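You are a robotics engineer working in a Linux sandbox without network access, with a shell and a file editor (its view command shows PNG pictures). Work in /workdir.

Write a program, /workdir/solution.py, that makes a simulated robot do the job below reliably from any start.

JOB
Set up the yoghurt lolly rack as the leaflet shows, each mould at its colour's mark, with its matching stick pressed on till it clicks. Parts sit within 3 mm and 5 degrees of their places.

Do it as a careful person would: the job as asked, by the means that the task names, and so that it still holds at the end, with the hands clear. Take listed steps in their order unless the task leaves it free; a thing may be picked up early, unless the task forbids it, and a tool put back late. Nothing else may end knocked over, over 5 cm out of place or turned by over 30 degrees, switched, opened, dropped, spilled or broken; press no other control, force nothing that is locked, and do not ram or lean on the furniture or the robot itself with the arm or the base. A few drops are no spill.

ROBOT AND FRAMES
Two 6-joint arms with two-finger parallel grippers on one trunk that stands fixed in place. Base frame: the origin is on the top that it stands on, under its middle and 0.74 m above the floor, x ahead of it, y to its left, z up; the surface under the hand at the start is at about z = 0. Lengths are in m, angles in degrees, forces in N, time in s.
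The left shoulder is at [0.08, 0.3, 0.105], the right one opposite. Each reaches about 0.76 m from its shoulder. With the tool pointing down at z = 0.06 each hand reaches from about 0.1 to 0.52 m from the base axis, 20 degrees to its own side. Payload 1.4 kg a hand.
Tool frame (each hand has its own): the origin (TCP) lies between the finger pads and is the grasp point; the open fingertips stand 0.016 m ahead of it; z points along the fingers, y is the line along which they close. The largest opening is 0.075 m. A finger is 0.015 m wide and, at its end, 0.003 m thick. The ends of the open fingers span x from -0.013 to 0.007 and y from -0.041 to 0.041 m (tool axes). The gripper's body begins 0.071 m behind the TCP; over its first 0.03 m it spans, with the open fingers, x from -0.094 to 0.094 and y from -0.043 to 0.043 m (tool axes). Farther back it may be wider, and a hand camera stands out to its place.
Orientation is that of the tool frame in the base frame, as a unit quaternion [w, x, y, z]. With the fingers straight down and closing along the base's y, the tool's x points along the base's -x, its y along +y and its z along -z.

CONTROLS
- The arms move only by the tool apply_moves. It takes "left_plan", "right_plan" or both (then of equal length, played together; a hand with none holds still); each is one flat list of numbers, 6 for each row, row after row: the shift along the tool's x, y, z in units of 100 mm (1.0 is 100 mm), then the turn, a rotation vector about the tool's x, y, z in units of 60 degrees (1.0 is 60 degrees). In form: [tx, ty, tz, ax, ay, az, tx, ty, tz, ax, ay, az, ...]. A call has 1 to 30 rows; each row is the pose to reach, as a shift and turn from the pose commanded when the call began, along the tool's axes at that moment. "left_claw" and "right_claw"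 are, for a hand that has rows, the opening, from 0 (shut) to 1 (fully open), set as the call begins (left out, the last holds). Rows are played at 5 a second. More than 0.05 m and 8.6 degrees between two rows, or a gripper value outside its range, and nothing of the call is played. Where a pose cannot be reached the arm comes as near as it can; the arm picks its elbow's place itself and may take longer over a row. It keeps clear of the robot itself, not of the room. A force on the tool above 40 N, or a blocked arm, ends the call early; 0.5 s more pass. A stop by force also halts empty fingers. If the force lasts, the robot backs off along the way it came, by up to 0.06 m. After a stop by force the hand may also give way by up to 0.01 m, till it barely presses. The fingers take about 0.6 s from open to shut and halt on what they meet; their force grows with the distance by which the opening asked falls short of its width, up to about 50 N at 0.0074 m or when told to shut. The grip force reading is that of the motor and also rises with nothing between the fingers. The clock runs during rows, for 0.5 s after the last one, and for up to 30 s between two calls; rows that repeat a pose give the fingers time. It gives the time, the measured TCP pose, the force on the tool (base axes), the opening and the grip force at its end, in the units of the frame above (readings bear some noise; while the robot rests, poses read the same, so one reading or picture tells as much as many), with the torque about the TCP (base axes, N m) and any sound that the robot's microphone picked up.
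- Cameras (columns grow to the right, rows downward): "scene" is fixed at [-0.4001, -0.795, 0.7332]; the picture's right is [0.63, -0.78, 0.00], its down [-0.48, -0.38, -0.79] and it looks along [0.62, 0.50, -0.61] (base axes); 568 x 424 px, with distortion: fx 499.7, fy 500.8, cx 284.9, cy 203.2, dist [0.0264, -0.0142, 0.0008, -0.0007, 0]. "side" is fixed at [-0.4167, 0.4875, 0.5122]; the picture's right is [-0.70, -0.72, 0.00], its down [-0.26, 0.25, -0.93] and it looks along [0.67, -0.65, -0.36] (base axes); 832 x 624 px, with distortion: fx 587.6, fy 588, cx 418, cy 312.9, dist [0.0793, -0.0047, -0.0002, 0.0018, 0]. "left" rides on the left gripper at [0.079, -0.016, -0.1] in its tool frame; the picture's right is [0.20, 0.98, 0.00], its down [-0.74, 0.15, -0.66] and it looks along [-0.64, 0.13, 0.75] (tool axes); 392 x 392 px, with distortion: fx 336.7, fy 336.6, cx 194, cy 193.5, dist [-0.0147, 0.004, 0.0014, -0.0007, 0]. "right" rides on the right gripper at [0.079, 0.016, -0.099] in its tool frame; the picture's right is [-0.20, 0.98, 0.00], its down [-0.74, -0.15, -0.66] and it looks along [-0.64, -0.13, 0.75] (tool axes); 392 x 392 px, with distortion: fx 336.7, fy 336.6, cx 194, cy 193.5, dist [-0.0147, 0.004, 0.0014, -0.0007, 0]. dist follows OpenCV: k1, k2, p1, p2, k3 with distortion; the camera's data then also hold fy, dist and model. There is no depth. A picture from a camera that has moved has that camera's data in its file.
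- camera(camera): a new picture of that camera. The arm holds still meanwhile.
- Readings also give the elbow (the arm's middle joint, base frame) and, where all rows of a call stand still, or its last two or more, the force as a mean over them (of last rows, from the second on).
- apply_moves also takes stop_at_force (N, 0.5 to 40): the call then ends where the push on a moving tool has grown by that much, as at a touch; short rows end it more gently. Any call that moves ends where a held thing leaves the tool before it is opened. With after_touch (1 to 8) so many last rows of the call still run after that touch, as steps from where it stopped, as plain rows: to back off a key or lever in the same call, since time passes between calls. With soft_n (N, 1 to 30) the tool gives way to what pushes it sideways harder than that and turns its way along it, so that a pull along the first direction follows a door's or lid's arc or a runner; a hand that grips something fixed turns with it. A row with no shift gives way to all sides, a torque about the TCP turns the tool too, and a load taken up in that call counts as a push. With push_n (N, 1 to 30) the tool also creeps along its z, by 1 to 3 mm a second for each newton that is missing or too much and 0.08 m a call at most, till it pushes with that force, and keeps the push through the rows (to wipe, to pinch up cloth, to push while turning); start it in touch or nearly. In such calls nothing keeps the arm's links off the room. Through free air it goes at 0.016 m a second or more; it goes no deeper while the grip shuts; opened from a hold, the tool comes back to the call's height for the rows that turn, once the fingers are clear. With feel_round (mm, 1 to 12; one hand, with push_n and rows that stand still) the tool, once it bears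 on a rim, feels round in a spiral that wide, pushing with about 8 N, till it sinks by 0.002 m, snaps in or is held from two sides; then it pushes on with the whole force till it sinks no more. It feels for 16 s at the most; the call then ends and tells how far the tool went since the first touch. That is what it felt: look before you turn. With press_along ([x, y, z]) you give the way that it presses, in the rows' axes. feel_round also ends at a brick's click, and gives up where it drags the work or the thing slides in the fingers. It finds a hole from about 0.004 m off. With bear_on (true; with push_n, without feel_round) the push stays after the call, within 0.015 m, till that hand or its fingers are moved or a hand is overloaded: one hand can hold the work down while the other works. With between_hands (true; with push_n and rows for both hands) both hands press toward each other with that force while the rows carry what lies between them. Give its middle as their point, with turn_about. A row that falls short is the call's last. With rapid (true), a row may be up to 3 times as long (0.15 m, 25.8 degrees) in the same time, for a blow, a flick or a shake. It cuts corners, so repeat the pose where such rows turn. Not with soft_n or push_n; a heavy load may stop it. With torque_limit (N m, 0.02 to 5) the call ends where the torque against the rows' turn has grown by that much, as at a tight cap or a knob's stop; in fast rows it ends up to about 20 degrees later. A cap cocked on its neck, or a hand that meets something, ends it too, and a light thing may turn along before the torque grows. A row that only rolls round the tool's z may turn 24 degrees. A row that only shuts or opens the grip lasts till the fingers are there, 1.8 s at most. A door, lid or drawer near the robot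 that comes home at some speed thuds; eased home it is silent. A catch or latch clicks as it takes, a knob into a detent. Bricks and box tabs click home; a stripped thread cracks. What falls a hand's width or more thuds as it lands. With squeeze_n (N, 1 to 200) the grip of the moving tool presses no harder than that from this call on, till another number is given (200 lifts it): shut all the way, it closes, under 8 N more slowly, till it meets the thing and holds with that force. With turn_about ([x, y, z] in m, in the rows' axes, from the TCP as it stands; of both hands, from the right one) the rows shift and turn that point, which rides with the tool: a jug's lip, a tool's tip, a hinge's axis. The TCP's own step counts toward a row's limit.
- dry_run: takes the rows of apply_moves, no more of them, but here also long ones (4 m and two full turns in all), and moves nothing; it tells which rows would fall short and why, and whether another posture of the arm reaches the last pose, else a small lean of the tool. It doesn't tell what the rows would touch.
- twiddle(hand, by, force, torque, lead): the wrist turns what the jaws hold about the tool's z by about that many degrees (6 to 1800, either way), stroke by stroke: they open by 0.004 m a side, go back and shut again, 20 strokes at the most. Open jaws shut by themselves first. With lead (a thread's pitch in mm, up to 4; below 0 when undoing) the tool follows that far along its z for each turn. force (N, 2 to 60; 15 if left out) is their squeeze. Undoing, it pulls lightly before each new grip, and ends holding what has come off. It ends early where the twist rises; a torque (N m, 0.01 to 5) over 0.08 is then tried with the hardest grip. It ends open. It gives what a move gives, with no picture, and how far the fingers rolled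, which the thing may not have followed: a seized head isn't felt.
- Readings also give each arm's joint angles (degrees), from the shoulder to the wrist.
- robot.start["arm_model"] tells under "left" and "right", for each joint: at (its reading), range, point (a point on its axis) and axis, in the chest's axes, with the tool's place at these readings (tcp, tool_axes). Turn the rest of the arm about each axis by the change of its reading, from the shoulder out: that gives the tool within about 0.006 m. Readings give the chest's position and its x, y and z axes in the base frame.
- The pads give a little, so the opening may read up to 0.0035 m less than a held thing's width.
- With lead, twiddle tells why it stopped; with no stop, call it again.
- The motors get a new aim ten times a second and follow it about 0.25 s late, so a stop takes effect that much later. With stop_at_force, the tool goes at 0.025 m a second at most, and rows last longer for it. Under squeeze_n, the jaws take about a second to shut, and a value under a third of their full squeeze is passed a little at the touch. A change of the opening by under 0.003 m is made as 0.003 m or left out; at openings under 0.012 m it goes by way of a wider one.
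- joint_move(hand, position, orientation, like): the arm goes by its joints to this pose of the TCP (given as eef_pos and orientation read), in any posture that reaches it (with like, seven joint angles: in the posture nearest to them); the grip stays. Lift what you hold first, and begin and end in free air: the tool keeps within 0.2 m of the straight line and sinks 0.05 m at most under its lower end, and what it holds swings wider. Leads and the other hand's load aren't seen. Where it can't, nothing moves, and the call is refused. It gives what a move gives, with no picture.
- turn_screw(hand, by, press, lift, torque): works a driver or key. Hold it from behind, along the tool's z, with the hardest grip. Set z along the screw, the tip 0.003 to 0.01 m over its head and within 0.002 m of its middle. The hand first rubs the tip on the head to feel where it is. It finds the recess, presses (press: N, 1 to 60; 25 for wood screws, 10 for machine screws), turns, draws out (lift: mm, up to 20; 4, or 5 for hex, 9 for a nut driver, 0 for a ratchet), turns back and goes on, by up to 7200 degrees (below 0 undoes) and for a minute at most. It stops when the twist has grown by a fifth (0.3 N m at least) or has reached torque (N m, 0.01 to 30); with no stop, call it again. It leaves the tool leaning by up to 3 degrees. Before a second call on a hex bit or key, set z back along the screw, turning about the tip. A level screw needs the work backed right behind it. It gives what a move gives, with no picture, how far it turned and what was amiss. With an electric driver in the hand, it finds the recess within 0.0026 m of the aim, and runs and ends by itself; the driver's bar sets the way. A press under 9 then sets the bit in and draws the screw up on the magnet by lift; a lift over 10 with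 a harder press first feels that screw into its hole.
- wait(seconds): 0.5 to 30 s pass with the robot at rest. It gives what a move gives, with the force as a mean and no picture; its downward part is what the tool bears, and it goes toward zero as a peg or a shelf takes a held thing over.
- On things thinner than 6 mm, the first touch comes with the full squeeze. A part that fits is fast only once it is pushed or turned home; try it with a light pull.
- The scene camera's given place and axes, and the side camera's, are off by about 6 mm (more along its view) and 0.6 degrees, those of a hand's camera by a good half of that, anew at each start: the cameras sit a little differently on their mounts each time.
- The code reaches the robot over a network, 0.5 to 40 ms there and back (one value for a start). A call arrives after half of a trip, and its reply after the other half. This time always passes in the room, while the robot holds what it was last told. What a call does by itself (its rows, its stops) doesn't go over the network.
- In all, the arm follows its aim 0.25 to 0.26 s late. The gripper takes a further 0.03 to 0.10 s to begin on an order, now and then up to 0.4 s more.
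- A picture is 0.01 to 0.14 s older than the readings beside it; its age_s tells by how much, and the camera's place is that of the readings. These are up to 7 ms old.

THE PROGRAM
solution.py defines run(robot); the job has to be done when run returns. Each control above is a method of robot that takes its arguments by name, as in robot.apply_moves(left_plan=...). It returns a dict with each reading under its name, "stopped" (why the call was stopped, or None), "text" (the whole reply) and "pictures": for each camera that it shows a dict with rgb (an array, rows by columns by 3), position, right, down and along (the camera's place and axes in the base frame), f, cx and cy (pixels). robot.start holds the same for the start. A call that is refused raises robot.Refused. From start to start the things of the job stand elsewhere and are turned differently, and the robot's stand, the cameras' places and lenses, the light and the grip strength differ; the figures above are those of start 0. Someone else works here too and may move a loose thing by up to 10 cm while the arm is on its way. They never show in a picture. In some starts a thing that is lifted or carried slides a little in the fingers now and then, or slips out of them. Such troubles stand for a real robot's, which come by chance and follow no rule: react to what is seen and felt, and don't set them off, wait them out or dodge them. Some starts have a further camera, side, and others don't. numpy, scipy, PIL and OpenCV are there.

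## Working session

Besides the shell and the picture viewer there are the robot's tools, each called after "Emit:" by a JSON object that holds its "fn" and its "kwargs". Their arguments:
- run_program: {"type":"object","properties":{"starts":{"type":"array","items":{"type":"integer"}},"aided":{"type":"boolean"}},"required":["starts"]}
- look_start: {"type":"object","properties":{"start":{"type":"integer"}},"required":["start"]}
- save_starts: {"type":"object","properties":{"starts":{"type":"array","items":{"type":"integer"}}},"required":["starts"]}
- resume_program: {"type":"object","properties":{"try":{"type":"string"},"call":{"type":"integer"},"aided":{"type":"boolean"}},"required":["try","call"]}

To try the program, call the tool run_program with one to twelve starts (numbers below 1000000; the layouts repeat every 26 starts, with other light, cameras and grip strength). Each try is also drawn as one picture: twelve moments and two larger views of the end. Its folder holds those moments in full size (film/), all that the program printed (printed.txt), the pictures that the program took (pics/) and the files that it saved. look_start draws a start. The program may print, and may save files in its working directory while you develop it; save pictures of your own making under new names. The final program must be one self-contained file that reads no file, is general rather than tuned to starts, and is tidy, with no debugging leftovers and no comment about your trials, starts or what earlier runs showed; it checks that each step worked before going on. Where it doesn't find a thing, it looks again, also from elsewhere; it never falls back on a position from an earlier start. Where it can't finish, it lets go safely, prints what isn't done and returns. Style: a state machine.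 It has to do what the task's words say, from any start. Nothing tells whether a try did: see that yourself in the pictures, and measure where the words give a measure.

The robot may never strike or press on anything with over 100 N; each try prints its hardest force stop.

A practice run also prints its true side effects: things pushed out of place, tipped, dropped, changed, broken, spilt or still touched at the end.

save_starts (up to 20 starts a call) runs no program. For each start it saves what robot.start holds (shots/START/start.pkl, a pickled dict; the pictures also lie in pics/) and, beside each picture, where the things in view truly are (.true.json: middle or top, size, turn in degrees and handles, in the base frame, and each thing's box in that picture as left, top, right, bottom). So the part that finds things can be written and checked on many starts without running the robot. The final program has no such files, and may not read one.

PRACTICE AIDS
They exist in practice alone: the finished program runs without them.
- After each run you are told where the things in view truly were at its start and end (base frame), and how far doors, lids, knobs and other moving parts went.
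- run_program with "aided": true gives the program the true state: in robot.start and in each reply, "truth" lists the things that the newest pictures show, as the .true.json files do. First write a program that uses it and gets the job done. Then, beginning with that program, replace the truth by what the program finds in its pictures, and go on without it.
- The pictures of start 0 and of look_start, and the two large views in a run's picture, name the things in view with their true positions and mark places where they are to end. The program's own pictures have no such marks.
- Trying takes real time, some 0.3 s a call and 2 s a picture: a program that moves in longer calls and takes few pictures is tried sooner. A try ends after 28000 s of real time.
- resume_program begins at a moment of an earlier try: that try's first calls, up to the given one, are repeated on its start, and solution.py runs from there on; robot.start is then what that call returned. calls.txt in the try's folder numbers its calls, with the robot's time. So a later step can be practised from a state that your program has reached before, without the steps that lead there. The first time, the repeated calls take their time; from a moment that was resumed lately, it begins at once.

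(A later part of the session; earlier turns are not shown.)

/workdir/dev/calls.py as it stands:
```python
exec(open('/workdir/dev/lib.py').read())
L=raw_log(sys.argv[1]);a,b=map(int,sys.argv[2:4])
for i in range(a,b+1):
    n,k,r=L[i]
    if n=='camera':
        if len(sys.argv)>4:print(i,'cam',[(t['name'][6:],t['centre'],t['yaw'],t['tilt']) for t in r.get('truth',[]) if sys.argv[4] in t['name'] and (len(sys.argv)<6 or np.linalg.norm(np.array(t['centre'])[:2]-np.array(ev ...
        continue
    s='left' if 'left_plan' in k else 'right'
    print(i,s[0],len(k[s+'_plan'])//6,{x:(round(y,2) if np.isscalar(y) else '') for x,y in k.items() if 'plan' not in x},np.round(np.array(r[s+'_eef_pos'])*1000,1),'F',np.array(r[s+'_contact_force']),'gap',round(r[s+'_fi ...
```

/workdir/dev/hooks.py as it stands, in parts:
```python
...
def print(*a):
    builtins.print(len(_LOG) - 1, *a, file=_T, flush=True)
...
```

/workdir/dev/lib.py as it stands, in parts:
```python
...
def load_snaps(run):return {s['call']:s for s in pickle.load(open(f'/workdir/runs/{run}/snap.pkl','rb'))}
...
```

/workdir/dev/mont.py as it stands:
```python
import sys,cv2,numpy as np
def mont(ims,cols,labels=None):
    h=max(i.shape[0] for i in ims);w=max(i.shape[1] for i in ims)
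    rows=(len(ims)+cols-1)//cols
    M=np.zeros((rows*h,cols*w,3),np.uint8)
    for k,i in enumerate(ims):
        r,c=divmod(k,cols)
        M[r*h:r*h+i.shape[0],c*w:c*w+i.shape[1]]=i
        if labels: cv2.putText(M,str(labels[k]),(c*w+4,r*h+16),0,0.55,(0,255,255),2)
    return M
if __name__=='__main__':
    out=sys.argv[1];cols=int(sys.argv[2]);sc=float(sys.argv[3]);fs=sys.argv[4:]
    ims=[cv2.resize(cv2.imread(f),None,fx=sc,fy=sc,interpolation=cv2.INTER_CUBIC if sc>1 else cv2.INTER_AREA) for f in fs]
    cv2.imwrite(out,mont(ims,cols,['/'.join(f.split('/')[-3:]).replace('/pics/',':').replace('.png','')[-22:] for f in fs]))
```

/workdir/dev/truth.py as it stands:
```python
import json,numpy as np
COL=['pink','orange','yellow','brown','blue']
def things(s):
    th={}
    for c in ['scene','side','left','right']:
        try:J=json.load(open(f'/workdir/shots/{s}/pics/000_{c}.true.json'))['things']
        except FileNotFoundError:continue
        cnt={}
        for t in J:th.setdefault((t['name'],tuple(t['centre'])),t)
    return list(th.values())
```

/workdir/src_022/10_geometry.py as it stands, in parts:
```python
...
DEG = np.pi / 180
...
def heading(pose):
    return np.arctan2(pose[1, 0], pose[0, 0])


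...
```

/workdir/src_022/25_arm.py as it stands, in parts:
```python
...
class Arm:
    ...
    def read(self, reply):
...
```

```bash
cd /workdir && cat src/45_search.py
```

```text
# --------------------------------------------------------------------------
# Finding things whose place is unknown: rough guesses, then fits in all views.
# --------------------------------------------------------------------------

def resting(kind, rotation, support=0.0):
    """A part turned this way with its lowest point on a support, its middle over the origin."""
    corners = apply(rotation, np.vstack(PIECES[kind]))
    x, y, _ = (corners.max(0) + corners.min(0)) / 2
    return shift(-x, -y, support - corners[:, 2].min()) @ rotation


# How a part may rest: its pose, the span of headings that differ, and how surely it does so.
RESTS = {
    "mould": [(shift(), 180, LEVEL), (resting("mould", turn(X, 92.6 * DEG)), 360, ROUGHLY_LEVEL),
              (resting("mould", turn(Y, 93.7 * DEG)), 360, ROUGHLY_LEVEL)],
    "stick": [(shift(z=BLOCK_HEIGHT + PLUG_DEPTH), 180, ROUGHLY_LEVEL)] + [
        (resting("stick", turn(X, tilt * DEG)), 360, ROUGHLY_LEVEL) for tilt in (74, 90, 112)],
}
TUMBLES = [turn(X, tilt * DEG) @ turn(Z, roll * DEG) for tilt in range(12, 180, 22) for roll in (0, 45, 90, 135)]
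TUMBLED = spread(12, 12)


def blobs(mask, least):
    count, labels, stats, centres = cv2.connectedComponentsWithStats(mask.astype(np.uint8))
    order = sorted(range(1, count), key=lambda index: -stats[index, 4])[:8]
    return [(labels == index, centres[index]) for index in order if stats[index, 4] >= least]


def colour_mask(view, colour):
    return (view.features[CHANNELS[colour]] > 0.5) & ~view.covered


def plate_guesses(view, height):
    """Poses of the plate that put its colour marks on patches of their colours."""
    marks = [(index - 2, view.on_level(centre, height + PLATE_THICKNESS))
             for index, colour in enumerate(COLOURS) for _, centre in blobs(colour_mask(view, colour), 20)]
    guesses = []
    for (i, first), (j, second) in itertools.combinations(marks, 2):
        if i < j and abs(np.linalg.norm(second - first) / ((j - i) * PITCH) - 1) < 0.25:
            x, y, _ = (first + second) / 2
            pose = flat(x, y, np.arctan2(*(second - first)[1::-1]), height) @ shift(-(i + j) / 2 * PITCH, -0.0216)
            support = {k for k, point in marks
                       if np.linalg.norm(apply(pose, (k * PITCH, 0.0216, PLATE_THICKNESS)) - point) < 0.016}
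            guesses.append((len(support) + (j - i) / 10, pose))
    return distinct([pose for _, pose in best_of(guesses, len(guesses))], 3)


def distinct(poses, count):
    chosen = []
    for pose in poses:
        if all(exceeds(pose, other, 0.025, 0.3) for other in chosen):
            chosen.append(pose)
            if len(chosen) == count:
                break
    return chosen


def probes(kind):
    """Pairs of points of which the first is stronger than the second in the thing's channel."""
    if kind == "base":
        pairs = [((x, 0, 12), other) for x in (-96, -32, 32, 96)
                 for other in ((x - 32, 0, 10), (x + 32, 0, 10), (x, 33, 7), (x, -33, 7))]
        return np.array(pairs) * MM, "dark"
    length, width = (150, 190) if kind == "block" else (420, 297)
    edge = edge_loop(length, width, 0, (0, 0, 0), "wood", spacing=(length + width) / 9)
    pairs = edge[:, None, :3] + edge[:, None, 3:6] * [[-0.012], [0.012]]
    if kind == "block":
        return np.vstack([pairs, pairs + [0, 0, BLOCK_HEIGHT]]), "wood"
    return apply(SHEET, pairs), "light"


def sweep_guesses(kind, views, spots, headings, known):
    """The poses on the table at which the views together agree best with the thing's probes."""
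    pairs, channel = probes(kind)
    scores = np.zeros((len(headings), len(spots)), np.float32)
    for view in views:
        back = inverse(view.pose)
        seen = apply(back, np.c_[spots, np.zeros(len(spots))]).astype(np.float32)
        near = (np.abs(view.project(seen) - view.centre) < 0.8 * view.size).all(1) & (seen[:, 2] > 0.05)
        if not near.any():
            continue
        hidden = view.covered | (shadow(view, shift(), known) > 0)
        feature = np.where(hidden, np.nan, view.features[CHANNELS[channel]])
        camera = np.c_[np.diag(view.focal), view.centre]
        camera = np.r_[camera, [(0, 0, 1)]].astype(np.float32)
        for row, angle in zip(scores, headings):
            offsets = (apply(turn(Z, angle), pairs.reshape(-1, 3)) @ back[:3, :3].T).astype(np.float32)
            x, y, depth = (camera @ seen[near].T)[..., None] + (camera @ offsets.T)[:, None]
            depth = np.maximum(depth, np.float32(0.01))
            values = cv2.remap(feature, x / depth, y / depth, cv2.INTER_NEAREST, borderValue=np.nan)
            steps = cv2.patchNaNs(values[:, ::2] - values[:, 1::2], 0)
            row[near] += np.clip(steps, -0.8, 0.8).sum(1)
    best = np.unravel_index(np.argsort(-scores, axis=None)[:400], scores.shape)
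    return distinct([flat(*spots[spot], headings[angle]) for angle, spot in zip(*best)], 4)


def grid(frame, xs, ys, step):
    x, y = np.meshgrid(np.arange(*xs, step), np.arange(*ys, step))
    return apply(frame, np.c_[x.ravel(), y.ravel(), 0 * x.ravel()])[:, :2]


class Patch:
    """A patch of a part's colour in a view, against which outlines are matched."""

    def __init__(self, view, mask, centre, depth):
        self.view, self.centre = view, centre
        half = 0.075 / depth * view.focal[0]
        self.corner, self.scale = centre - half, 28 / half
        warp = np.c_[np.eye(2) * self.scale, (0.5 - self.corner) * self.scale - 0.5]
        self.target, self.shown = (cv2.warpAffine(pixels.astype(np.float32), warp, (56, 56))
                                   for pixels in (mask, ~view.covered))
        self.middle = centroid(self.target)

    def draw(self, pieces, pose):
        return shadow(self.view, pose, pieces, self.corner, self.scale, self.target.shape) * self.shown

    def overlap(self, drawn):
        return np.minimum(drawn, self.target).sum() / max(np.maximum(drawn, self.target).sum(), 1)

    def match(self, pieces, pose):
        """Slides a pose on its level till the outline lies on the patch; returns the overlap and the pose."""
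        pixel, middle = self.centre, apply(pose, np.vstack(pieces)).mean(0)
        for _ in range(3):
            moved = shift(*(self.view.on_level(pixel, middle[Z]) - middle)) @ pose
            drawn = self.draw(pieces, moved)
            miss = self.middle - centroid(drawn)
            if not drawn.any() or np.abs(miss).max() < 0.7:
                break
            pixel = pixel + miss / self.scale
        return self.overlap(drawn), moved

    def resting_guesses(self, kind):
        """For each way in which a part may rest, the best poses with their overlap and doubt."""
        for rest, span, doubt in RESTS[kind]:
            pieces = PIECES[kind][::3] if rest[Z, Z] > 0.9 else PIECES[kind]
            matches = [self.match(pieces, turn(Z, angle * DEG) @ rest) for angle in range(0, span, 15)]
            yield from ((*match, doubt) for match in best_of(matches, 2))

    def tumbled_guesses(self, kind, height):
        """The best poses of a part that is turned any way, with its middle at this height."""
        lowered = shift(z=-np.vstack(PIECES[kind])[:, Z].mean())
        matches = [self.match(PIECES[kind], flat(0, 0, angle * DEG, height) @ tumble @ lowered)
                   for tumble in TUMBLES for angle in range(0, 360, 20)]
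        return [(*match, TUMBLED) for match in best_of(matches, 8)]


def centroid(mask):
    moments = cv2.moments(mask)
    return np.array([moments["m10"], moments["m01"]]) / max(moments["m00"], 1e-6)


def best_of(rated, count):
    return sorted(rated, key=lambda entry: -entry[0])[:count]


class Finder:
    """Searches a set of views, all taken since anything was last moved."""

    def __init__(self, world, views):
        self.world, self.views = world, views[-PICTURES_KEPT:]

    def merit(self, thing, pose, doubt, source=None):
        """Refines a guess; returns how well the views bear it out, and the best fit."""
        rough = doubt if doubt is TUMBLED else np.minimum(doubt, spread(7, 7))
        fits = [self.world.fit_at(view, thing, pose, rough) for view in ([source] if source else self.views)]
        first = max(fits, key=lambda fit: fit.count * fit.share ** 2)
        if not first.good(0.5):
            return 0, first
        pose = first.room_pose()
        fits = [first] + [self.world.fit_at(view, thing, pose, np.minimum(doubt, spread(3, 2)))
                          for view in self.views if view is not first.view]
        return sum(min(fit.count, 100) * fit.showing * (fit.share - 0.55) for fit in fits), first

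    def accept(self, guesses):
        """Puts a thing at the best of the guesses (thing, pose, doubt, source), if one is good."""
        rated = [(*self.merit(*guess), guess) for guess in guesses]
        merit, fit, guess = max(rated, key=lambda rating: rating[0], default=(0, None, None))
        if merit > 12:
            self.world.put(*guess[:3], fit)
            self.survey([guess[0]])
        return merit > 12

    def survey(self, things):
        """Fits these things in every view, and adjusts."""
        for view in self.views:
            rough = self.world.aim_error(view) > 0.7 * DEG
            if any([self.world.sight(view, thing).good() for thing in things if thing.place]) and rough:
                self.world.adjust(2)
        self.world.adjust(2)

    def plate(self):
        world, plate = self.world, self.world.plate
        heights = (PLATE_ON_REST, 0, PLATE_ON_POSTS) if world.rest.place else (PLATE_ON_REST,)
        fits = [(world.fit_at(view, plate, pose, np.minimum(LEVEL, spread(3, 3))), height)
                for view in self.views for height in heights for pose in plate_guesses(view, height)]
        fits = [(fit, height) for fit, height in fits if fit.good(0.7) and fit.count > 100]
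        if fits:
            best, height = max(fits, key=lambda pair: pair[0].count * pair[0].share ** 3)
            pose = best.room_pose()
            world.put(plate, flat(*pose[:2, 3], heading(pose), height), LEVEL, best)
            self.survey([plate])
            if not world.rest.place:
                world.put(world.rest, shift(z=-height) @ plate.pose, LEVEL)

    def large(self, thing):
        """The base, the block or the leaflet, which stand round the plate."""
        frame = self.world.rest.pose
        if thing.kind == "leaflet":
            spots = grid(frame, (-0.25, 0.25), (0.02, 0.3), 0.01)
            headings = heading(frame) + np.arange(-24, 25, 2) * DEG
        elif thing.kind == "base":
            spots, headings = grid(frame, (-0.3, 0.3), (-0.4, 0.1), 0.008), np.arange(0, 180, 4) * DEG
        else:
            spots, headings = grid(frame, (-0.7, 0.7), (-0.5, 0.3), 0.012), np.arange(0, 180, 8) * DEG
        others = [other for other in (self.world.plate, self.world.leaflet) if other.place]
        known = [apply(other.pose, other.model.corners) for other in others]
        room = Boxes([part for other in others for part in other.boxes()])
        spots = spots[room.distances(np.c_[spots, np.full(len(spots), 0.015)]).min(0) > 0.035]
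        poses = sweep_guesses(thing.kind, self.views, spots, headings, known)
        self.accept([(thing, pose, LEVEL) for pose in poses])

    def recount(self):
        """Makes sure that the base has not been taken to stand one pocket farther along."""
        base = self.world.base
        poses = [base.pose @ shift(step * PITCH) for step in (0, -1, 1)]
        best = np.argmax([self.merit(base, pose, LEVEL)[0] for pose in poses])
        if best:
            self.accept([(base, poses[best], LEVEL)])

    def patches(self, colour):
        """Patches of a colour that are large enough for a part and not yet explained, largest first."""
        world, found = self.world, []
        for view in self.views:
            world.mask_wood(view)
            explained = cv2.dilate(world.coloured(view, colour), np.ones((7, 7), np.uint8))
            mask = colour_mask(view, colour) & (explained == 0)
            mask = cv2.morphologyEx(mask.astype(np.uint8), cv2.MORPH_CLOSE, np.ones((3, 3), np.uint8))
            for patch, centre in blobs(mask, 60):
                spot = view.on_level(centre, 0.04)
                depth = np.linalg.norm(spot - view.pose[:3, 3])
                area = patch.sum() * depth ** 2 / view.focal.prod()
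                if 450e-6 < area < 8000e-6 and world.on_table(spot) and not self.printed(view, patch):
                    rim = cv2.dilate(patch.astype(np.uint8), np.ones((3, 3), np.uint8)).astype(bool) & ~patch
                    whole = view.shows(np.argwhere(rim)[:, ::-1]).mean()
                    found.append((np.sqrt(patch.sum()) * whole ** 4, view, patch, centre, depth))
        return [Patch(*patch[1:]) for patch in best_of(found, 6)]

    def printed(self, view, patch):
        leaflet = self.world.leaflet
        return leaflet.place and shadow(view, leaflet.pose, leaflet.model.pieces)[patch].mean() > 0.95

    def height_of(self, patch, colour):
        """The height at which the other views show the most of this colour on the ray through a patch."""
        heights, votes = np.arange(0.01, 0.15, 0.004), 0
        points = np.array([patch.view.on_level(patch.centre, height) for height in heights])
        for view in self.views:
            pixels = view.project(apply(inverse(view.pose), points))
            votes = votes + (colour_mask(view, colour)[view.index(pixels)] - 0.3) * view.shows(pixels)
        return heights[votes > votes.max() - 0.1].mean()

    def guesses(self, thing, patch, thorough):
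        """Likely poses of a part that shows as this patch, each with its doubt."""
        guesses = list(patch.resting_guesses(thing.kind))
        if thorough and thing.missing:
            guesses += patch.tumbled_guesses(thing.kind, self.height_of(patch, thing.colour))
        least = max(0.45 if thing.missing else 0.6, max(guess[0] for guess in guesses) - 0.15)
        guesses = [guess[1:] for guess in best_of(guesses, 10 if thorough else 4) if guess[0] > least]
        if self.world.support_of(thing).fitted:
            goal = self.world.goals(thing)[0]
            if patch.overlap(patch.draw(PIECES[thing.kind], goal)) > 0.2:
                guesses += [(goal, JUST_PUT), (shift(z=15 * MM) @ goal, PUSHED)]
        return guesses

    def small(self, colour, thorough=False):
        """The mould and the stick of a colour, if the views do not show them at their places."""
        wanted = [thing for thing in self.world.things if thing.colour == colour and not thing.holder
                  and (thing.missing or not thing.fitted and not any(map(thing.shown_in, self.views)))]
        for rank, patch in enumerate(self.patches(colour) if wanted else ()):
            if self.accept([(thing, *guess, patch.view) for thing in wanted
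                            for guess in self.guesses(thing, patch, thorough and rank < 2)]):
                return self.small(colour, thorough)

    def in_hand(self, thing):
        """A part that has turned in the fingers, in the newest view."""
        view, pieces = self.views[-1], PIECES[thing.kind]
        hand = view.pose @ inverse(view.arm.mount)
        twists = np.random.default_rng(0).normal(size=(2400, 6)) * spread(22, (12, 2, 12))
        twists[::2] *= [0.2, 1, 0.2, 1, 0.5, 1]  # most often it has pivoted between the pads
        rolled = abs(view.gap - thing.grasp["width"]) > 6 * MM
        centre = view.project(apply(inverse(view.arm.mount) @ thing.grip, np.vstack(pieces)).mean(0))
        patch = Patch(view, colour_mask(view, thing.colour), centre, 0.13)
        grips = [from_twist(twist) @ thing.grip @ turn(Z, rolled * (index % 3 - 1) * 80 * DEG)
                 for index, twist in enumerate(twists)]
        grips = [(patch.overlap(patch.draw(pieces, hand @ grip)), grip) for grip in grips]
        fit = max((self.world.fit_held(view, thing, grip, spread(8, 5)) for _, grip in best_of(grips, 10)),
                  key=lambda fit: fit.count * fit.share ** 3)
        if fit.good(0.7) and fit.count >= 60:
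            thing.fit, thing.grip, thing.misses = fit, view.arm.mount @ fit.pose, 0

    def everything(self, thorough):
        world = self.world
        if world.plate.missing:
            self.plate()
        if world.rest.place:
            for thing in (world.leaflet, world.base, world.block):
                if thing.missing:
                    self.large(thing)
            for colour in COLOURS:
                self.small(colour, thorough)
```

```bash
cd /workdir && cat dev/lib.py; cat dev/snap.py; cat dev/show.py; python dev/calls.py 022_start33 0 26 | cut -c1-160
```

```text
import os;os.environ["OPENBLAS_NUM_THREADS"]="1"
import glob,sys,pickle,json,time
sys.path.insert(0,'/workdir/dev')
for _f in sorted(glob.glob('/workdir/src/*.py')):exec(compile(open(_f).read(),_f,'exec'))
from mont import mont
from truth import things as true_things
np.set_printoptions(precision=3,suppress=True,linewidth=170)
U=np.array([1/DEG]*3+[1000]*3)
def start_of(s):return pickle.load(open(f'/workdir/shots/{s}/start.pkl','rb'))
def bgr(view,k=2,gain=1.3):return cv2.resize(np.clip(view.image[...,::-1]*gain,0,255).astype(np.uint8),None,fx=k,fy=k,interpolation=cv2.INTER_CUBIC)
def dots(im,uv,k=2,col=(0,255,0),r=1):
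    for u in np.clip(uv,-999,2999):cv2.circle(im,tuple(np.round((u+.5)*k-.5).astype(int).tolist()),r,col,-1)
def fproj(c,P):
    Xc=apply(inverse(camera_pose(c)),P);z=np.maximum(Xc[:,2],1e-3);x=Xc[:,0]/z;y=Xc[:,1]/z
    k1,k2,p1,p2,k3=c['dist'];r=np.minimum(x*x+y*y,1.5);g=1+k1*r+k2*r*r
    return np.c_[c['f']*x*g+c['cx'],c['fy']*y*g+c['cy']],z
def boxedges(im,c,boxes,k,col):
    for pose,h,r in boxes:
        V=np.array(list(itertools.product((-1,1),repeat=3)))*(np.minimum(h,1)+r)
        for i in range(8):
            for b in(1,2,4):
                if not i&b:
                    uv,z=fproj(c,apply(pose,np.linspace(V[i],V[i|b],10)))
                    if (z>.05).all():cv2.polylines(im,[np.round(np.clip(uv,-3000,3000)*k).astype(np.int32)],False,col,1,cv2.LINE_AA)
def true_pose(t):
    n=t['name'];yaw=t['yaw']*DEG;x,y,z=t['centre']
    if n=='leaflet':return flat(x,y,yaw)@shift(y=-.0965)
    if n=='slotted plate':return flat(x,y,yaw,z-.004)
    if n=='lolly mould' and t['tilt']<20:return flat(x,y,yaw,z-.0425)
    if n=='lolly stick' and t['tilt']<20:return flat(x,y,yaw,z+.0075)
    if n in('lolly mould','lolly stick'):return None
    return flat(x,y,yaw)
def replay(run):
    "yields (reply with readings, side, picture)"
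    last=None
    for tag,r in pickle.load(open(f'/workdir/runs/{run}/log.pkl','rb')):
        if tag[0]!='pic':last=r
        elif tag[1] in('left','right') and last:yield last,tag[1],r['pictures'][tag[1]]
NAMES={'plate':'slotted plate','base':'rack base','block':'stick block','leaflet':'leaflet','mould':'lolly mould','stick':'lolly stick'}
def centre_of(th):
    c={'mould':(0,0,.0425),'stick':(0,0,-.008),'plate':(0,0,.004),'base':(0,0,.033),'block':(0,0,.028),'leaflet':(0,.0965,.133)}[th.kind];return apply(th.pose,c)
def compare(w,T):
    "errors of the located things against truth, after removing the common shift"
    out=[];pairs=[]
    for th in w.things:
        if th.kind=='rest':continue
        if not th.place:out.append(f'{th.name}:MISSING');continue
        c=centre_of(th);t=min([t for t in T if t['name']==NAMES[th.kind]],key=lambda t:np.linalg.norm(c-t['centre']));pairs.append((th,c,t))
    if not pairs:return ' '.join(out)
    A=np.array([np.r_[c[:2],1] for _,c,_ in pairs]);B=np.array([t['centre'][:2] for _,_,t in pairs]);k=np.linalg.norm(A[:,:2]-B,axis=1)<.04
    M=cv2.estimateAffinePartial2D(A[k,:2],B[k],method=cv2.LMEDS)[0] if k.sum()>2 else np.eye(3)[:2]
    for (th,c,t),a,b in zip(pairs,A,B):
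        e=np.r_[M@a-b,c[2]-t['centre'][2]]*1000;yaw=(heading(th.pose)/DEG+np.degrees(np.arctan2(M[1,0],M[0,0]))-t['yaw']+90)%180-90;tilt=np.degrees(np.arccos(th.pose[2,2]))-t['tilt']
        if np.linalg.norm(e)>4 or abs(yaw)>5 or abs(tilt)>6:out.append(f"{th.name}:{e.round(0)} yaw{yaw:.0f} tilt{tilt:.0f}/{t['tilt']}")
    return f'shift {np.median(A[:,:2]-B,0).round(3)} scale {np.hypot(*M[0,:2]):.3f} '+' '.join(out)
def load_log(run):
    L=pickle.load(open(f'/workdir/runs/{run}/log.pkl','rb'))
    for n,k,r in L[1:]:
        for p in r['pictures'].values():p['rgb']=cv2.imdecode(p['rgb'],1)
    return L
def views_of(run,w=None):
    L=load_log(run);w=w or World(L[0][2]);V=[]
    for n,k,r in L[1:]:
        if n=='camera':
            a=w.arms[k['camera']=='right'];V.append(w.add_view(r['pictures'][a.side],a))
        else:
            for a in w.arms:
                if a.side+'_plan' in k:a.read(r)
    return w,V
def overlay(w,v,k=1.0):
    im=bgr(v,k)
    for th in w.things:
        if (th.place or th.holder) and th.model:
            Z=inverse(v.pose)@th.pose
            if apply(Z,th.model.corners)[:,2].max()>.05:
                P=apply(Z,th.model.trace(v,Z)[0]);P=P[P[:,2]>.03];dots(im,v.project(P),k,(0,255,0) if any(p is th.place for p,_,_ in v.sightings) else(0,0,255),0)
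    return im
def load_snaps(run):return {s['call']:s for s in pickle.load(open(f'/workdir/runs/{run}/snap.pkl','rb'))}
def raw_log(run):return pickle.load(open(f'/workdir/runs/{run}/log.pkl','rb'))
def picture_at(L,i):
    (side,p),=L[i][2]['pictures'].items();return side,{**p,'rgb':cv2.imdecode(p['rgb'],1) if p['rgb'].ndim<3 else p['rgb']}
def world_at(L,s):
    "a world like the snapshot's, and the snapshot's view"
    w=World(L[0][2]);side,p=picture_at(L,s['call']);arm=w.arms[side=='right']
    for a,e,q in zip(w.arms,s['errors'],s['q']):a.set_errors(e);a.q=q
    for t in w.things:
        d=s['things'].get(t.name)
        if d and d['held']:w.take(t,arm,GRASPS[t.kind][0],d['grip'])
        elif d:w.put(t,d['pose'],spread(.3,.5));t.misses=3*d['lost'];t.fitted=d['fitted']
    w.covariance[:110,:110]*=1e-4;arm.gap=s['gap'];v=View(p,arm,w.other(arm).boxes());v.pose=s['camera'];v.cover_gripper();w.mask_wood(v);return w,v
def show(run,calls,cols=4,k=1.0,out='a'):
    L=raw_log(run);S=load_snaps(run);ims=[]
    calls=[c for c in calls if c in S]
    for c in calls:
        s=S[c];w,v=world_at(L,s);im=bgr(v,k,1.15);y=32
        for f in s['fits']:
            dots(im,f['pixels'].astype(float),k,(0,255,0) if f['good'] else(0,0,255),1 if k>1.2 else 0)
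            if s['things'][f['name']]['held'] or not f['good']:cv2.putText(im,'%s n%d s%.2f !%.1f'%(f['name'],f['count'],f['share'],f['surprise']),(2,y),0,.4,(255,0,255),1);y+=13
        ims.append(im)
    cv2.imwrite(f'/workdir/tmp/{out}.png',mont(ims,cols,calls))
def rebuild(run,call):
    "world at the last snapshot before this call, with the arms as at this call"
    L=raw_log(run);S=load_snaps(run);c=max(k for k in S if k<=call);w,v=world_at(L,S[c])
    for i in range(1,call+1):
        n,k,r=L[i]
        for a in w.arms:
            if n=='apply_moves' and a.side+'_plan' in k:a.read(r)
    return w
def limiting(sp,q):
    fr=sp.arm.frames(q);out=[]
    for j,(link,b) in enumerate(sp.bodies):
        d=sp.boxes.distances(apply(fr[link],b[:,:3]))-b[:,3]
        if link<=1:d[-len(FOOT):]=1
        i,k=np.unravel_index(d.argmin(),d.shape);out.append((round(d.min()*1000),'body',j,'ball',int(k),'box',int(i),inverse(sp.boxes.backs[i])[:3,3].round(2)))
    return min(out,key=lambda o:o[0])


_SNAP = []; _FITS = []
_follow = World.follow
def _f(w, view, thing, fit):
    old = thing.pose; r = _follow(w, view, thing, fit)
    if r: print('followed', thing.name, (to_twist(inverse(old) @ thing.pose) / spread(1, 1)).round(1), round(fit.share, 2), round(thing.fit.share, 2))
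    return r
World.follow = _f
_accept = Finder.accept
def _a(s, guesses):
    old = {t: t.place for t in s.world.things}; r = _accept(s, guesses)
    for t in s.world.things:
        if t.place is not old[t]: print('found', t.name, t.pose[:3, 3].round(3), 'up %.2f' % t.pose[2, 2], old[t] and 'moved %.0f' % (1000 * difference(t.pose, old[t].pose)[0]))
    return r
Finder.accept = _a
def _note(name):
    f = getattr(World, name)
    def g(w, view, thing):
        fit = f(w, view, thing)
        if fit.count >= 16: _FITS.append(dict(name=thing.name, count=fit.count, share=fit.share, showing=fit.showing, surprise=fit.surprise, good=thing.shown_in(view), pixels=fit.pixels.astype(np.float16), pose=fit.pose, view=id(view)))
        return fit
    setattr(World, name, g)
_note('sight'); _note('sight_held')
_update = World.update
def _u(w, view):
    _FITS.clear(); _update(w, view)
    _SNAP.append(dict(call=_now(), side=view.arm.side, gap=view.gap, errors=[a.errors for a in w.arms], q=[a.q for a in w.arms], camera=view.pose, fits=list(_FITS),
        things={t.name: dict(pose=t.pose, held=bool(t.holder), lost=t.lost, fitted=t.fitted, grip=t.grip) for t in w.things if t.place or t.holder}))
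World.update = _u
exec(open('/workdir/dev/lib.py').read())
for f in glob.glob('/workdir/tmp/*.png'):os.remove(f)
calls=[c for a in sys.argv[4:] for c in (range(int(a.split('-')[0]),int(a.split('-')[-1])+1))]
show(sys.argv[1],calls,int(sys.argv[2]),float(sys.argv[3]))Traceback (most recent call last):
  File "/workdir/dev/calls.py", line 9, in <module>
    print(i,s[0],len(k[s+'_plan'])//6,{x:(round(y,2) if np.isscalar(y) else '') for x,y in k.items() if 'plan' not in x},np.round(np.array(r[s+'_eef_pos'])*1000,1),'F',np.array(r[s+'_contact_force']),'gap',round(r[s+'_finger_gap']*1000,1),(r['stopped'] or '')[:17],r.get('heard') or '')
                     ~^^^^^^^^^^^
KeyError: 'right_plan'
```

```bash
cd /workdir && cat src/30_vision.py
```

```text
# --------------------------------------------------------------------------
# Pictures, and the fitting of a part's edges to one of them.
# --------------------------------------------------------------------------

# Hue from, hue to (degrees) and least saturation, with the table's colour as white.
HUES = {"pink": (-50, -8, 0.24), "orange": (35, 64, 0.22), "yellow": (66, 105, 0.26),
        "brown": (-6, 35, 0.15), "blue": (-155, -100, 0.2), "wood": (34, 62, 0.14)}
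CHANNELS = {name: index for index, name in enumerate([*HUES, "light", "dark"])}
TABLE_CHROMA = (0.05, 0.17)
GRIPPER_ROW = 0.83  # the share of a picture's rows that the gripper's body leaves free


def table_colour(image):
    logs = np.log(image + 6)
    plain = np.linalg.norm(logs[..., :2] - logs[..., 1:] - TABLE_CHROMA, axis=-1) < 0.2
    pixels = image[plain & (image[..., 1] > 70)]
    return np.median(pixels[::7], 0) if len(pixels) > 500 else np.array([137, 130, 109])


class View:
    """A picture of a hand's camera, with the state of the arm that took it."""

    def __init__(self, picture, arm, arm_boxes):
        self.arm, self.gap, self.sweep = arm, arm.gap, arm.sweep
        self.arm_boxes = arm_boxes  # what may hide things: the other arm, and its own upper arm
        self.q = arm.ideal_angles(camera_pose(picture) @ inverse(arm.given_mount), arm.q[0])
        self.loads = arm.loads(self.q)
        self.focal = np.array([picture["f"], picture.get("fy", picture["f"])])
        self.centre = np.array([picture["cx"], picture["cy"]])
        self.size = np.array(picture["rgb"].shape[1::-1])
        matrix = np.r_[np.c_[np.diag(self.focal), self.centre], [(0, 0, 1)]]
        maps = cv2.initUndistortRectifyMap(matrix, np.array(picture.get("dist", np.zeros(5)), float),
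                                           None, matrix, tuple(map(int, self.size)), cv2.CV_32FC1)
        image = cv2.remap(picture["rgb"].astype(np.float32), *maps, cv2.INTER_CUBIC,
                          borderMode=cv2.BORDER_REPLICATE)
        self.image = cv2.GaussianBlur(np.maximum(image, 0), (0, 0), 0.6)
        self.sightings, self.weight = [], 1.0
        self.refresh()
        self.features = self.measure_features()

    def refresh(self):
        self.pose, self.jacobian = self.arm.camera_jacobian(self.q, self.sweep, self.loads)

    def forget_picture(self):
        self.image = self.features = self.brighter_than_wood = None

    def measure_features(self):
        """For each channel, how much each pixel belongs to it."""
        image = cv2.GaussianBlur(self.image, (0, 0), 0.5)
        image /= table_colour(image)
        red, green = np.moveaxis(image[..., :2] - image[..., 1:], -1, 0)
        hue, saturation = np.arctan2(green, red) / DEG, np.hypot(red, green) / (image.max(-1) + 0.1)
        maps = [ramp(hue, low - 4, low + 4) * ramp(hue, high + 4, high - 4)
                * ramp(saturation, 0.75 * least, 1.2 * least) for low, high, least in HUES.values()]
        self.brighter_than_wood = np.maximum(ramp(saturation, 0.3, 0.45), ramp(np.hypot(red, green), 0.3, 0.42))
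        light = 4 * np.log(self.image.mean(-1) + 10)
        return np.array(maps + [light, -light], np.float32)

    def discount_wood(self, mask):
        """Where wood may show, it takes a stronger colour to count as orange."""
        orange, where = self.features[CHANNELS["orange"]], cv2.dilate(mask, np.ones((9, 9), np.uint8)) > 0
        orange[where] = np.minimum(orange, self.brighter_than_wood)[where]

    def cover_gripper(self):
        covered = np.zeros(self.size[::-1], np.uint8)
        for piece in finger_pieces(self.gap):
            fill(covered, self.project(apply(inverse(self.arm.mount), piece)))
        self.covered = cv2.dilate(covered, np.ones((7, 7), np.uint8)) > 0
        self.covered[int(GRIPPER_ROW * self.size[1]):] = True

    def project(self, points):
        return points[..., :2] / np.maximum(points[..., 2:], 0.01) * self.focal + self.centre

    def on_level(self, pixel, height):
        """The point at this height above the table that shows at this pixel."""
        ray = self.pose[:3, :3] @ np.r_[(pixel - self.centre) / self.focal, 1]
        return self.pose[:3, 3] + ray * (height - self.pose[2, 3]) / min(ray[2], -0.05)

    def inside(self, pixels):
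        return ((pixels > 3) & (pixels < self.size - 4)).all(-1)

    def index(self, pixels):
        pixels = np.clip(pixels + 0.5, 0, self.size - 1).astype(int)
        return pixels[..., 1], pixels[..., 0]

    def shows(self, pixels):
        return self.inside(pixels) & ~self.covered[self.index(pixels)]

    def evidence(self, pixels, normals, channels):
        """How well the picture has an edge at each pixel, from -1 to 1."""
        inner = self.features[(channels, *self.index(pixels - 2 * normals))]
        outer = self.features[(channels, *self.index(pixels + 2 * normals))]
        return np.clip(inner - outer, -1, 1)

    def find_edges(self, pixels, normals, channels, reach, lenient):
        """How far along each normal the edge lies, and whether there is one; if lenient, any sharp one will do."""
        steps = np.arange(-reach - 2.5, reach + 2.6, 0.5)
        lines = (pixels[:, None] + steps[:, None] * normals[:, None]).astype(np.float32)
        rows = lines + np.c_[0 * channels, channels * self.size[1]].astype(np.float32)[:, None]
        profile = cv2.remap(self.features.reshape(-1, self.size[0]), rows, None, cv2.INTER_LINEAR)
        sums, middle = np.cumsum(profile, 1), np.arange(5, len(steps) - 5)
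        drop = (sums[:, middle - 1] - sums[:, middle - 5] - sums[:, middle + 4] + sums[:, middle]) / 4
        colours = cv2.remap(self.image, lines, None, cv2.INTER_CUBIC)
        slope = np.linalg.norm(np.gradient(colours, axis=1), axis=2)
        if lenient:
            drop = ramp(slope[:, middle], 0.5, 2) * np.maximum(drop, 0.35 * ramp(slope[:, middle], 1.5, 3))
        best = (np.sqrt(np.maximum(drop, 0)) * np.exp(-0.4 * (steps[middle] / reach) ** 2)).argmax(1)
        each = np.arange(len(pixels))
        around = slope[each[:, None], middle[best, None] + np.arange(-4, 5)]
        peaks = around[:, 1:-1] * (around[:, 1:-1] >= np.maximum(around[:, :-2], around[:, 2:]))
        peak, sharp = peaks.argmax(1), peaks.any(1)
        before, top, after = (around[each, peak + k] for k in range(3))
        fraction = np.clip((before - after) / np.minimum(before - 2 * top + after, -1e-6), -1, 1)
        found = (drop[each, best] > 0.3) & (around.max(1) > 1.2)
        return steps[middle[best]] + sharp * (0.5 * (peak - 3) + 0.25 * fraction), found


def fill(mask, pixels):
    hull = cv2.convexHull(np.round(np.clip(pixels, -2000, 2000) * 16).astype(np.int32))
    cv2.fillConvexPoly(mask, hull, 1, shift=4)


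def shadow(view, pose, pieces, corner=0, scale=1.0, shape=None):
    """The pixels that these pieces cover, in a scaled part of the picture."""
    mask = np.zeros(view.size[::-1] if shape is None else shape, np.uint8)
    for piece in pieces:
        seen = apply(inverse(view.pose) @ pose, piece)
        if seen[:, 2].max() > 0.03 and seen[:, 2].min() > 0:
            fill(mask, (view.project(seen) - corner + 0.5) * scale - 0.5)
    return mask


class Outline:
    """The outer edge of some convex pieces that stand out in one channel."""

    def __init__(self, pieces, channel):
        self.pieces, self.channel = pieces, CHANNELS[channel]
        self.corners = np.vstack(pieces)

    def trace(self, view, pose):
        """Points of the edge in the part's axes, with normals in the picture and channels."""
        hulls = []
        for piece in self.pieces:
            seen = apply(pose, piece)
            pixels = view.project(seen)
            order = cv2.convexHull(pixels.astype(np.float32), returnPoints=False).ravel()
            sides = np.roll(pixels[order], -1, 0) - pixels[order]
            hulls.append((piece[order], seen[order, 2], pixels[order], sides, unit(sides[:, ::-1] * [1, -1])))
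        ends = [np.r_[0, np.cumsum(np.linalg.norm(hull[3], axis=1))] for hull in hulls]
        spacing = max(2.5, sum(end[-1] for end in ends) / 300)
        points, normals = [], []
        for hull, end in zip(hulls, ends):
            corners, depths, pixels, sides, outward = hull
            along = np.arange(spacing / 2, end[-1], spacing)
            side = np.searchsorted(end, along) - 1
            share, following = (along - end[side]) / np.diff(end)[side], (side + 1) % len(corners)
            beside = pixels[side] + share[:, None] * sides[side] + 1.5 * outward[side]
            free = np.ones(len(side), bool)
            for other in hulls:
                if other is not hull:
                    free &= (beside @ other[4].T - (other[2] * other[4]).sum(1)).max(1) > 0.5
            share = share * depths[side] / (share * depths[side] + (1 - share) * depths[following])
            points.append((corners[side] + share[:, None] * (corners[following] - corners[side]))[free])
            normals.append(outward[side][free])
        points = np.vstack(points)
        return points, np.vstack(normals), np.full(len(points), self.channel)


class Drawing:
    """Level edges of a part. An edge above a wall moves to its foot where the wall shows."""

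    def __init__(self, edges):
        edges = np.vstack(edges)
        self.corners, self.outward = edges[:, :3], edges[:, 3:6]
        self.walls, self.channels = edges[:, 6], edges[:, 7].astype(int)

    def trace(self, view, pose):
        eye = inverse(pose)[:3, 3]
        points = self.corners.copy()
        points[:, 2] -= self.walls * (((eye - points) * self.outward).sum(1) > 0)
        pixels = view.project(apply(pose, points))
        along = view.project(apply(pose, points + 1e-4 * self.outward[:, [1, 0, 2]] * [1, -1, 0])) - pixels
        return points, unit(along[:, ::-1] * [1, -1]), self.channels


class MouldOutline(Outline):
    """A mould's outline and the inner edge of its rim, of which only the near side stands out at a slant."""

    def __init__(self, colour):
        super().__init__(PIECES["mould"], colour)
        self.rim = Drawing([edge_loop(43.6, 22.4, 4.9, (0, 0, 84.6), "light", True, spacing=2.5)])

    def trace(self, view, pose):
        eye = unit(inverse(pose)[:3, 3] - (0, 0, MOULD_HEIGHT))
        clear = (eye[Z] > 0.65) | (eye[Z] > 0.15) & (self.rim.outward @ eye < -0.2)
        return [np.concatenate([outer, inner[clear]])
                for outer, inner in zip(super().trace(view, pose), self.rim.trace(view, pose))]


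def edge_loop(length, width, radius, centre, channel, hole=False, wall=0.0, spacing=4.0):
    """Rows of a Drawing round a rectangle; the channel is strong on the side of the material."""
    corners = ring(length, width, radius, 0, 5) / MM
    sides = np.roll(corners, -1, 0) - corners
    ends = np.r_[0, np.cumsum(np.linalg.norm(sides, axis=1))]
    along = np.arange(spacing / 2, ends[-1], spacing)
    side = np.searchsorted(ends, along) - 1
    direction = unit(sides[side])
    points = (corners[side] + (along - ends[side])[:, None] * direction + centre) * MM
    outward = direction[:, [1, 0, 2]] * [1, -1, 0] * (-1 if hole else 1)
    return np.c_[points, outward, np.full((len(side), 2), (wall * MM, CHANNELS[channel]))]


def plate_drawing():
    rim = edge_loop(374, 57.8, 0, (0, 0, 8), "light", spacing=6)
    edges = [rim[(rim[:, 4] < 0.5) | (np.abs(rim[:, 0]) > 160 * MM)]]
    edges += [edge_loop(9.1, 9.1, 4.55, (x, 0, 8), "light", True, spacing=3) for x in (-174, 174)]
    for index, colour in enumerate(COLOURS):
        x = (index - 2) * PITCH / MM
        mark = edge_loop(52, 11.8, 0, (x, 21.65, 8), colour, spacing=3)
        edges += [edge_loop(45.8, 25.7, 5, (x, 0, 8), "light", True), mark[mark[:, 4] < 0.5]]
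    return Drawing(edges)


def base_drawing():
    top, wall = 14, 14 - POCKET_FLOOR / MM
    return Drawing([edge_loop(320, 40, 0, (0, 0, top), "dark", wall=wall, spacing=6)] + [
        edge_loop(41, 22.2, 5, (k * PITCH / MM, 0, top), "dark", True, wall) for k in range(-2, 3)])


def model_of(kind, colour):
    if colour:
        return MouldOutline(colour) if kind == "mould" else Outline(PIECES[kind], colour)
    if kind == "block":
        return Outline([np.vstack([ring(150, 190, 0, z, 1) for z in (0, 56)])], "wood")
    if kind == "leaflet":
        return Outline([apply(SHEET, ring(420, 297, 0, 0, 1))], "light")
    return {"plate": plate_drawing, "base": base_drawing, "rest": lambda: None}[kind]()


def pixel_motion(view, pose, points):
    """How the pixels of these points move with a twist of the part (points x 2 x 6)."""
    seen = apply(pose, points)
    depth = np.maximum(seen[:, 2, None, None], 0.01)
    slopes = (pose[:2, :3] - seen[:, :2, None] / depth * pose[2, :3]) * view.focal[:, None] / depth
    return np.concatenate([cross(points[:, None], slopes), slopes], -1)


class Fit:
    """A model's pose in a camera's axes, fitted from a guess with this covariance.

    `count` of its edge points should show (`showing` is their share of all), and
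    `share` of those do; `root` weighs a twist away from the fitted pose. No edge is
    expected behind the `blockers`, nor against the pixels that are `alike` in colour.
    """

    def __init__(self, view, model, guess, covariance, blockers=None, alike=None, lenient=False):
        self.view, self.model, self.blockers, self.alike, self.lenient = view, model, blockers, alike, lenient
        self.guess, self.pose, self.covariance = guess, guess, covariance
        self.count, self.share, self.showing, self.surprise = 0, 0.0, 0.0, 0.0
        if self.trace():
            reach = self.search()
            for reach in [r for r in (9, 6) if r <= reach] + [4, 3, 2, 2]:
                if not self.step(reach):
                    break

    def trace(self):
        view, corners = self.view, apply(self.pose, self.model.corners)
        pixels = view.project(corners[corners[:, 2] > 0.03])
        if not len(pixels) or (pixels.max(0) < 0).any() or (pixels.min(0) > view.size).any():
            return False
        points, normals, channels = self.model.trace(view, self.pose)
        pixels = view.project(apply(self.pose, points))
        shown = view.inside(pixels) & (apply(self.pose, points)[:, 2] > 0.03)
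        if self.blockers is not None:
            shown &= view.shows(pixels + 2 * normals) & view.shows(pixels - 2 * normals)
            shown &= ~self.blockers.hide(view.pose[:3, 3], apply(view.pose @ self.pose, points))
            shown &= self.alike[view.index(pixels + 3 * normals)] == 0
        else:
            shown &= pixels[:, 1] < 0.75 * view.size[1]
        self.count, self.showing, self.share = shown.sum(), shown.sum() / max(len(shown), 1), 0.0
        self.pixels, self.normals, self.channels = pixels[shown], normals[shown], channels[shown]
        self.motion = pixel_motion(view, self.pose, points[shown])
        return self.count >= 16

    def search(self):
        """Slides the edges over the picture; returns how far off they may still be."""
        every = slice(None, None, max(1, self.count // 70))
        pixels, normals, channels = self.pixels[every], self.normals[every], self.channels[every]
        motion, mean = self.motion[every], self.motion.mean(0)
        doubt = mean @ self.covariance @ mean.T + np.eye(2)
        gain = self.covariance @ mean.T @ np.linalg.inv(doubt)
        twists = np.random.default_rng(0).normal(size=(14, 6)) @ np.linalg.cholesky(self.covariance).T
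        twists -= twists @ (gain @ mean).T
        warp = np.sqrt(np.mean(np.einsum("nij,kj,ni->kn", motion, twists, normals) ** 2))
        radius = min(3 * np.sqrt(np.linalg.eigvalsh(doubt)[1]), 56)
        if radius > 5:
            steps = np.arange(-radius, radius + 1, max(2, radius / 18))
            slides = np.stack(np.meshgrid(steps, steps), -1).reshape(-1, 2)
            penalty = 0.01 * (slides @ np.linalg.inv(doubt) * slides).sum(1)
            best = -np.inf
            for twist in [np.zeros(6), *twists][:15 if warp > 2.5 else 1]:
                slid = pixels + motion @ twist + slides[:, None]
                found = self.view.evidence(slid, normals, channels) * self.view.inside(slid)
                scores = found.mean(1) - penalty
                if scores.max() > best:
                    best = scores.max()
                    self.pose = self.guess @ from_twist(twist + gain @ slides[scores.argmax()])
        return 3 * warp + 3

    def step(self, reach):
        if not self.trace():
            return False
        offsets, found = self.view.find_edges(self.pixels, self.normals, self.channels, reach, self.lenient)
        slopes = np.einsum("nij,ni->nj", self.motion, self.normals)
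        moved, prior = to_twist(inverse(self.guess) @ self.pose), np.linalg.inv(self.covariance)
        noise = 0.17 * reach * np.sqrt(max(1, found.sum() / 25))
        twist = np.zeros(6)
        for _ in range(3):
            weights = found / noise / np.sqrt(1 + ((offsets - slopes @ twist) / (reach / 3)) ** 2)
            rows = slopes * weights[:, None]
            twist = np.linalg.solve(rows.T @ rows + prior, rows.T @ (offsets * weights) - prior @ moved)
        left = offsets - slopes @ twist
        self.pose = self.pose @ from_twist(twist)
        hits = self.normals[found & (np.abs(left) < 1.0)]
        self.share = len(hits) / self.count
        if self.lenient:  # long sides do not make up for missing ends
            shares = np.linalg.solve(self.normals.T @ self.normals + np.eye(2), hits.T @ hits + np.eye(2))
            self.share = np.linalg.eigvals(shares).real.min()
        self.surprise = np.sqrt((moved + twist) @ prior @ (moved + twist))
        self.root = np.linalg.qr(np.c_[rows, -left * weights], mode="r")[:6]
        return True

    def good(self, share=0.55):
        return self.share >= share and self.surprise < 5

    def absent(self):
        return self.count >= 30 and self.showing > 0.4 and self.share < 0.3

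    def room_pose(self):
        return self.view.pose @ self.pose
```

```bash
cd /workdir && python dev/show.py 022_start33 4 0.8 1-26 && python - <<'E'
exec(open('/workdir/dev/lib.py').read())
S=load_snaps('022_start33')
print(sorted(S))
for c in sorted(S)[5:14]+sorted(S)[-1:]:
    s=S[c];t=s['things']
    print(c,s['side'],[(n,t[n]['pose'][:3,3].round(3),round(heading(t[n]['pose'])/DEG)) for n in ('plate','base') if n in t],[(f['name'],f['count'],round(f['share'],2)) for f in s['fits'] if f['name'] in('plate','leaflet','block')])
E
```

```text
[1, 2, 6, 8, 10, 12, 14, 17, 19, 22, 24, 27, 29, 31, 33, 35, 38, 39, 41, 44, 46, 48, 50, 52, 55, 57, 59, 61, 63, 65, 67, 70]
12 right [] []
14 left [] []
17 right [('plate', array([ 0.386, -0.214,  0.014]), -84)] [('plate', np.int64(47), np.float64(0.91))]
19 left [('plate', array([ 0.387, -0.214,  0.014]), -84)] []
22 right [('plate', array([ 0.388, -0.214,  0.014]), -84)] [('block', np.int64(162), np.float64(0.98))]
24 left [('plate', array([ 0.387, -0.212,  0.014]), -83)] []
27 right [('plate', array([ 0.387, -0.211,  0.014]), -83)] [('plate', np.int64(34), np.float64(1.0)), ('block', np.int64(210), np.float64(0.9))]
29 right [('plate', array([ 0.386, -0.211,  0.014]), -84)] []
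31 right [('plate', array([ 0.387, -0.211,  0.014]), -84)] [('plate', np.int64(121), np.float64(0.99)), ('block', np.int64(191), np.float64(0.91))]
70 right [('plate', array([ 0.385, -0.208,  0.014]), -83)] []
```

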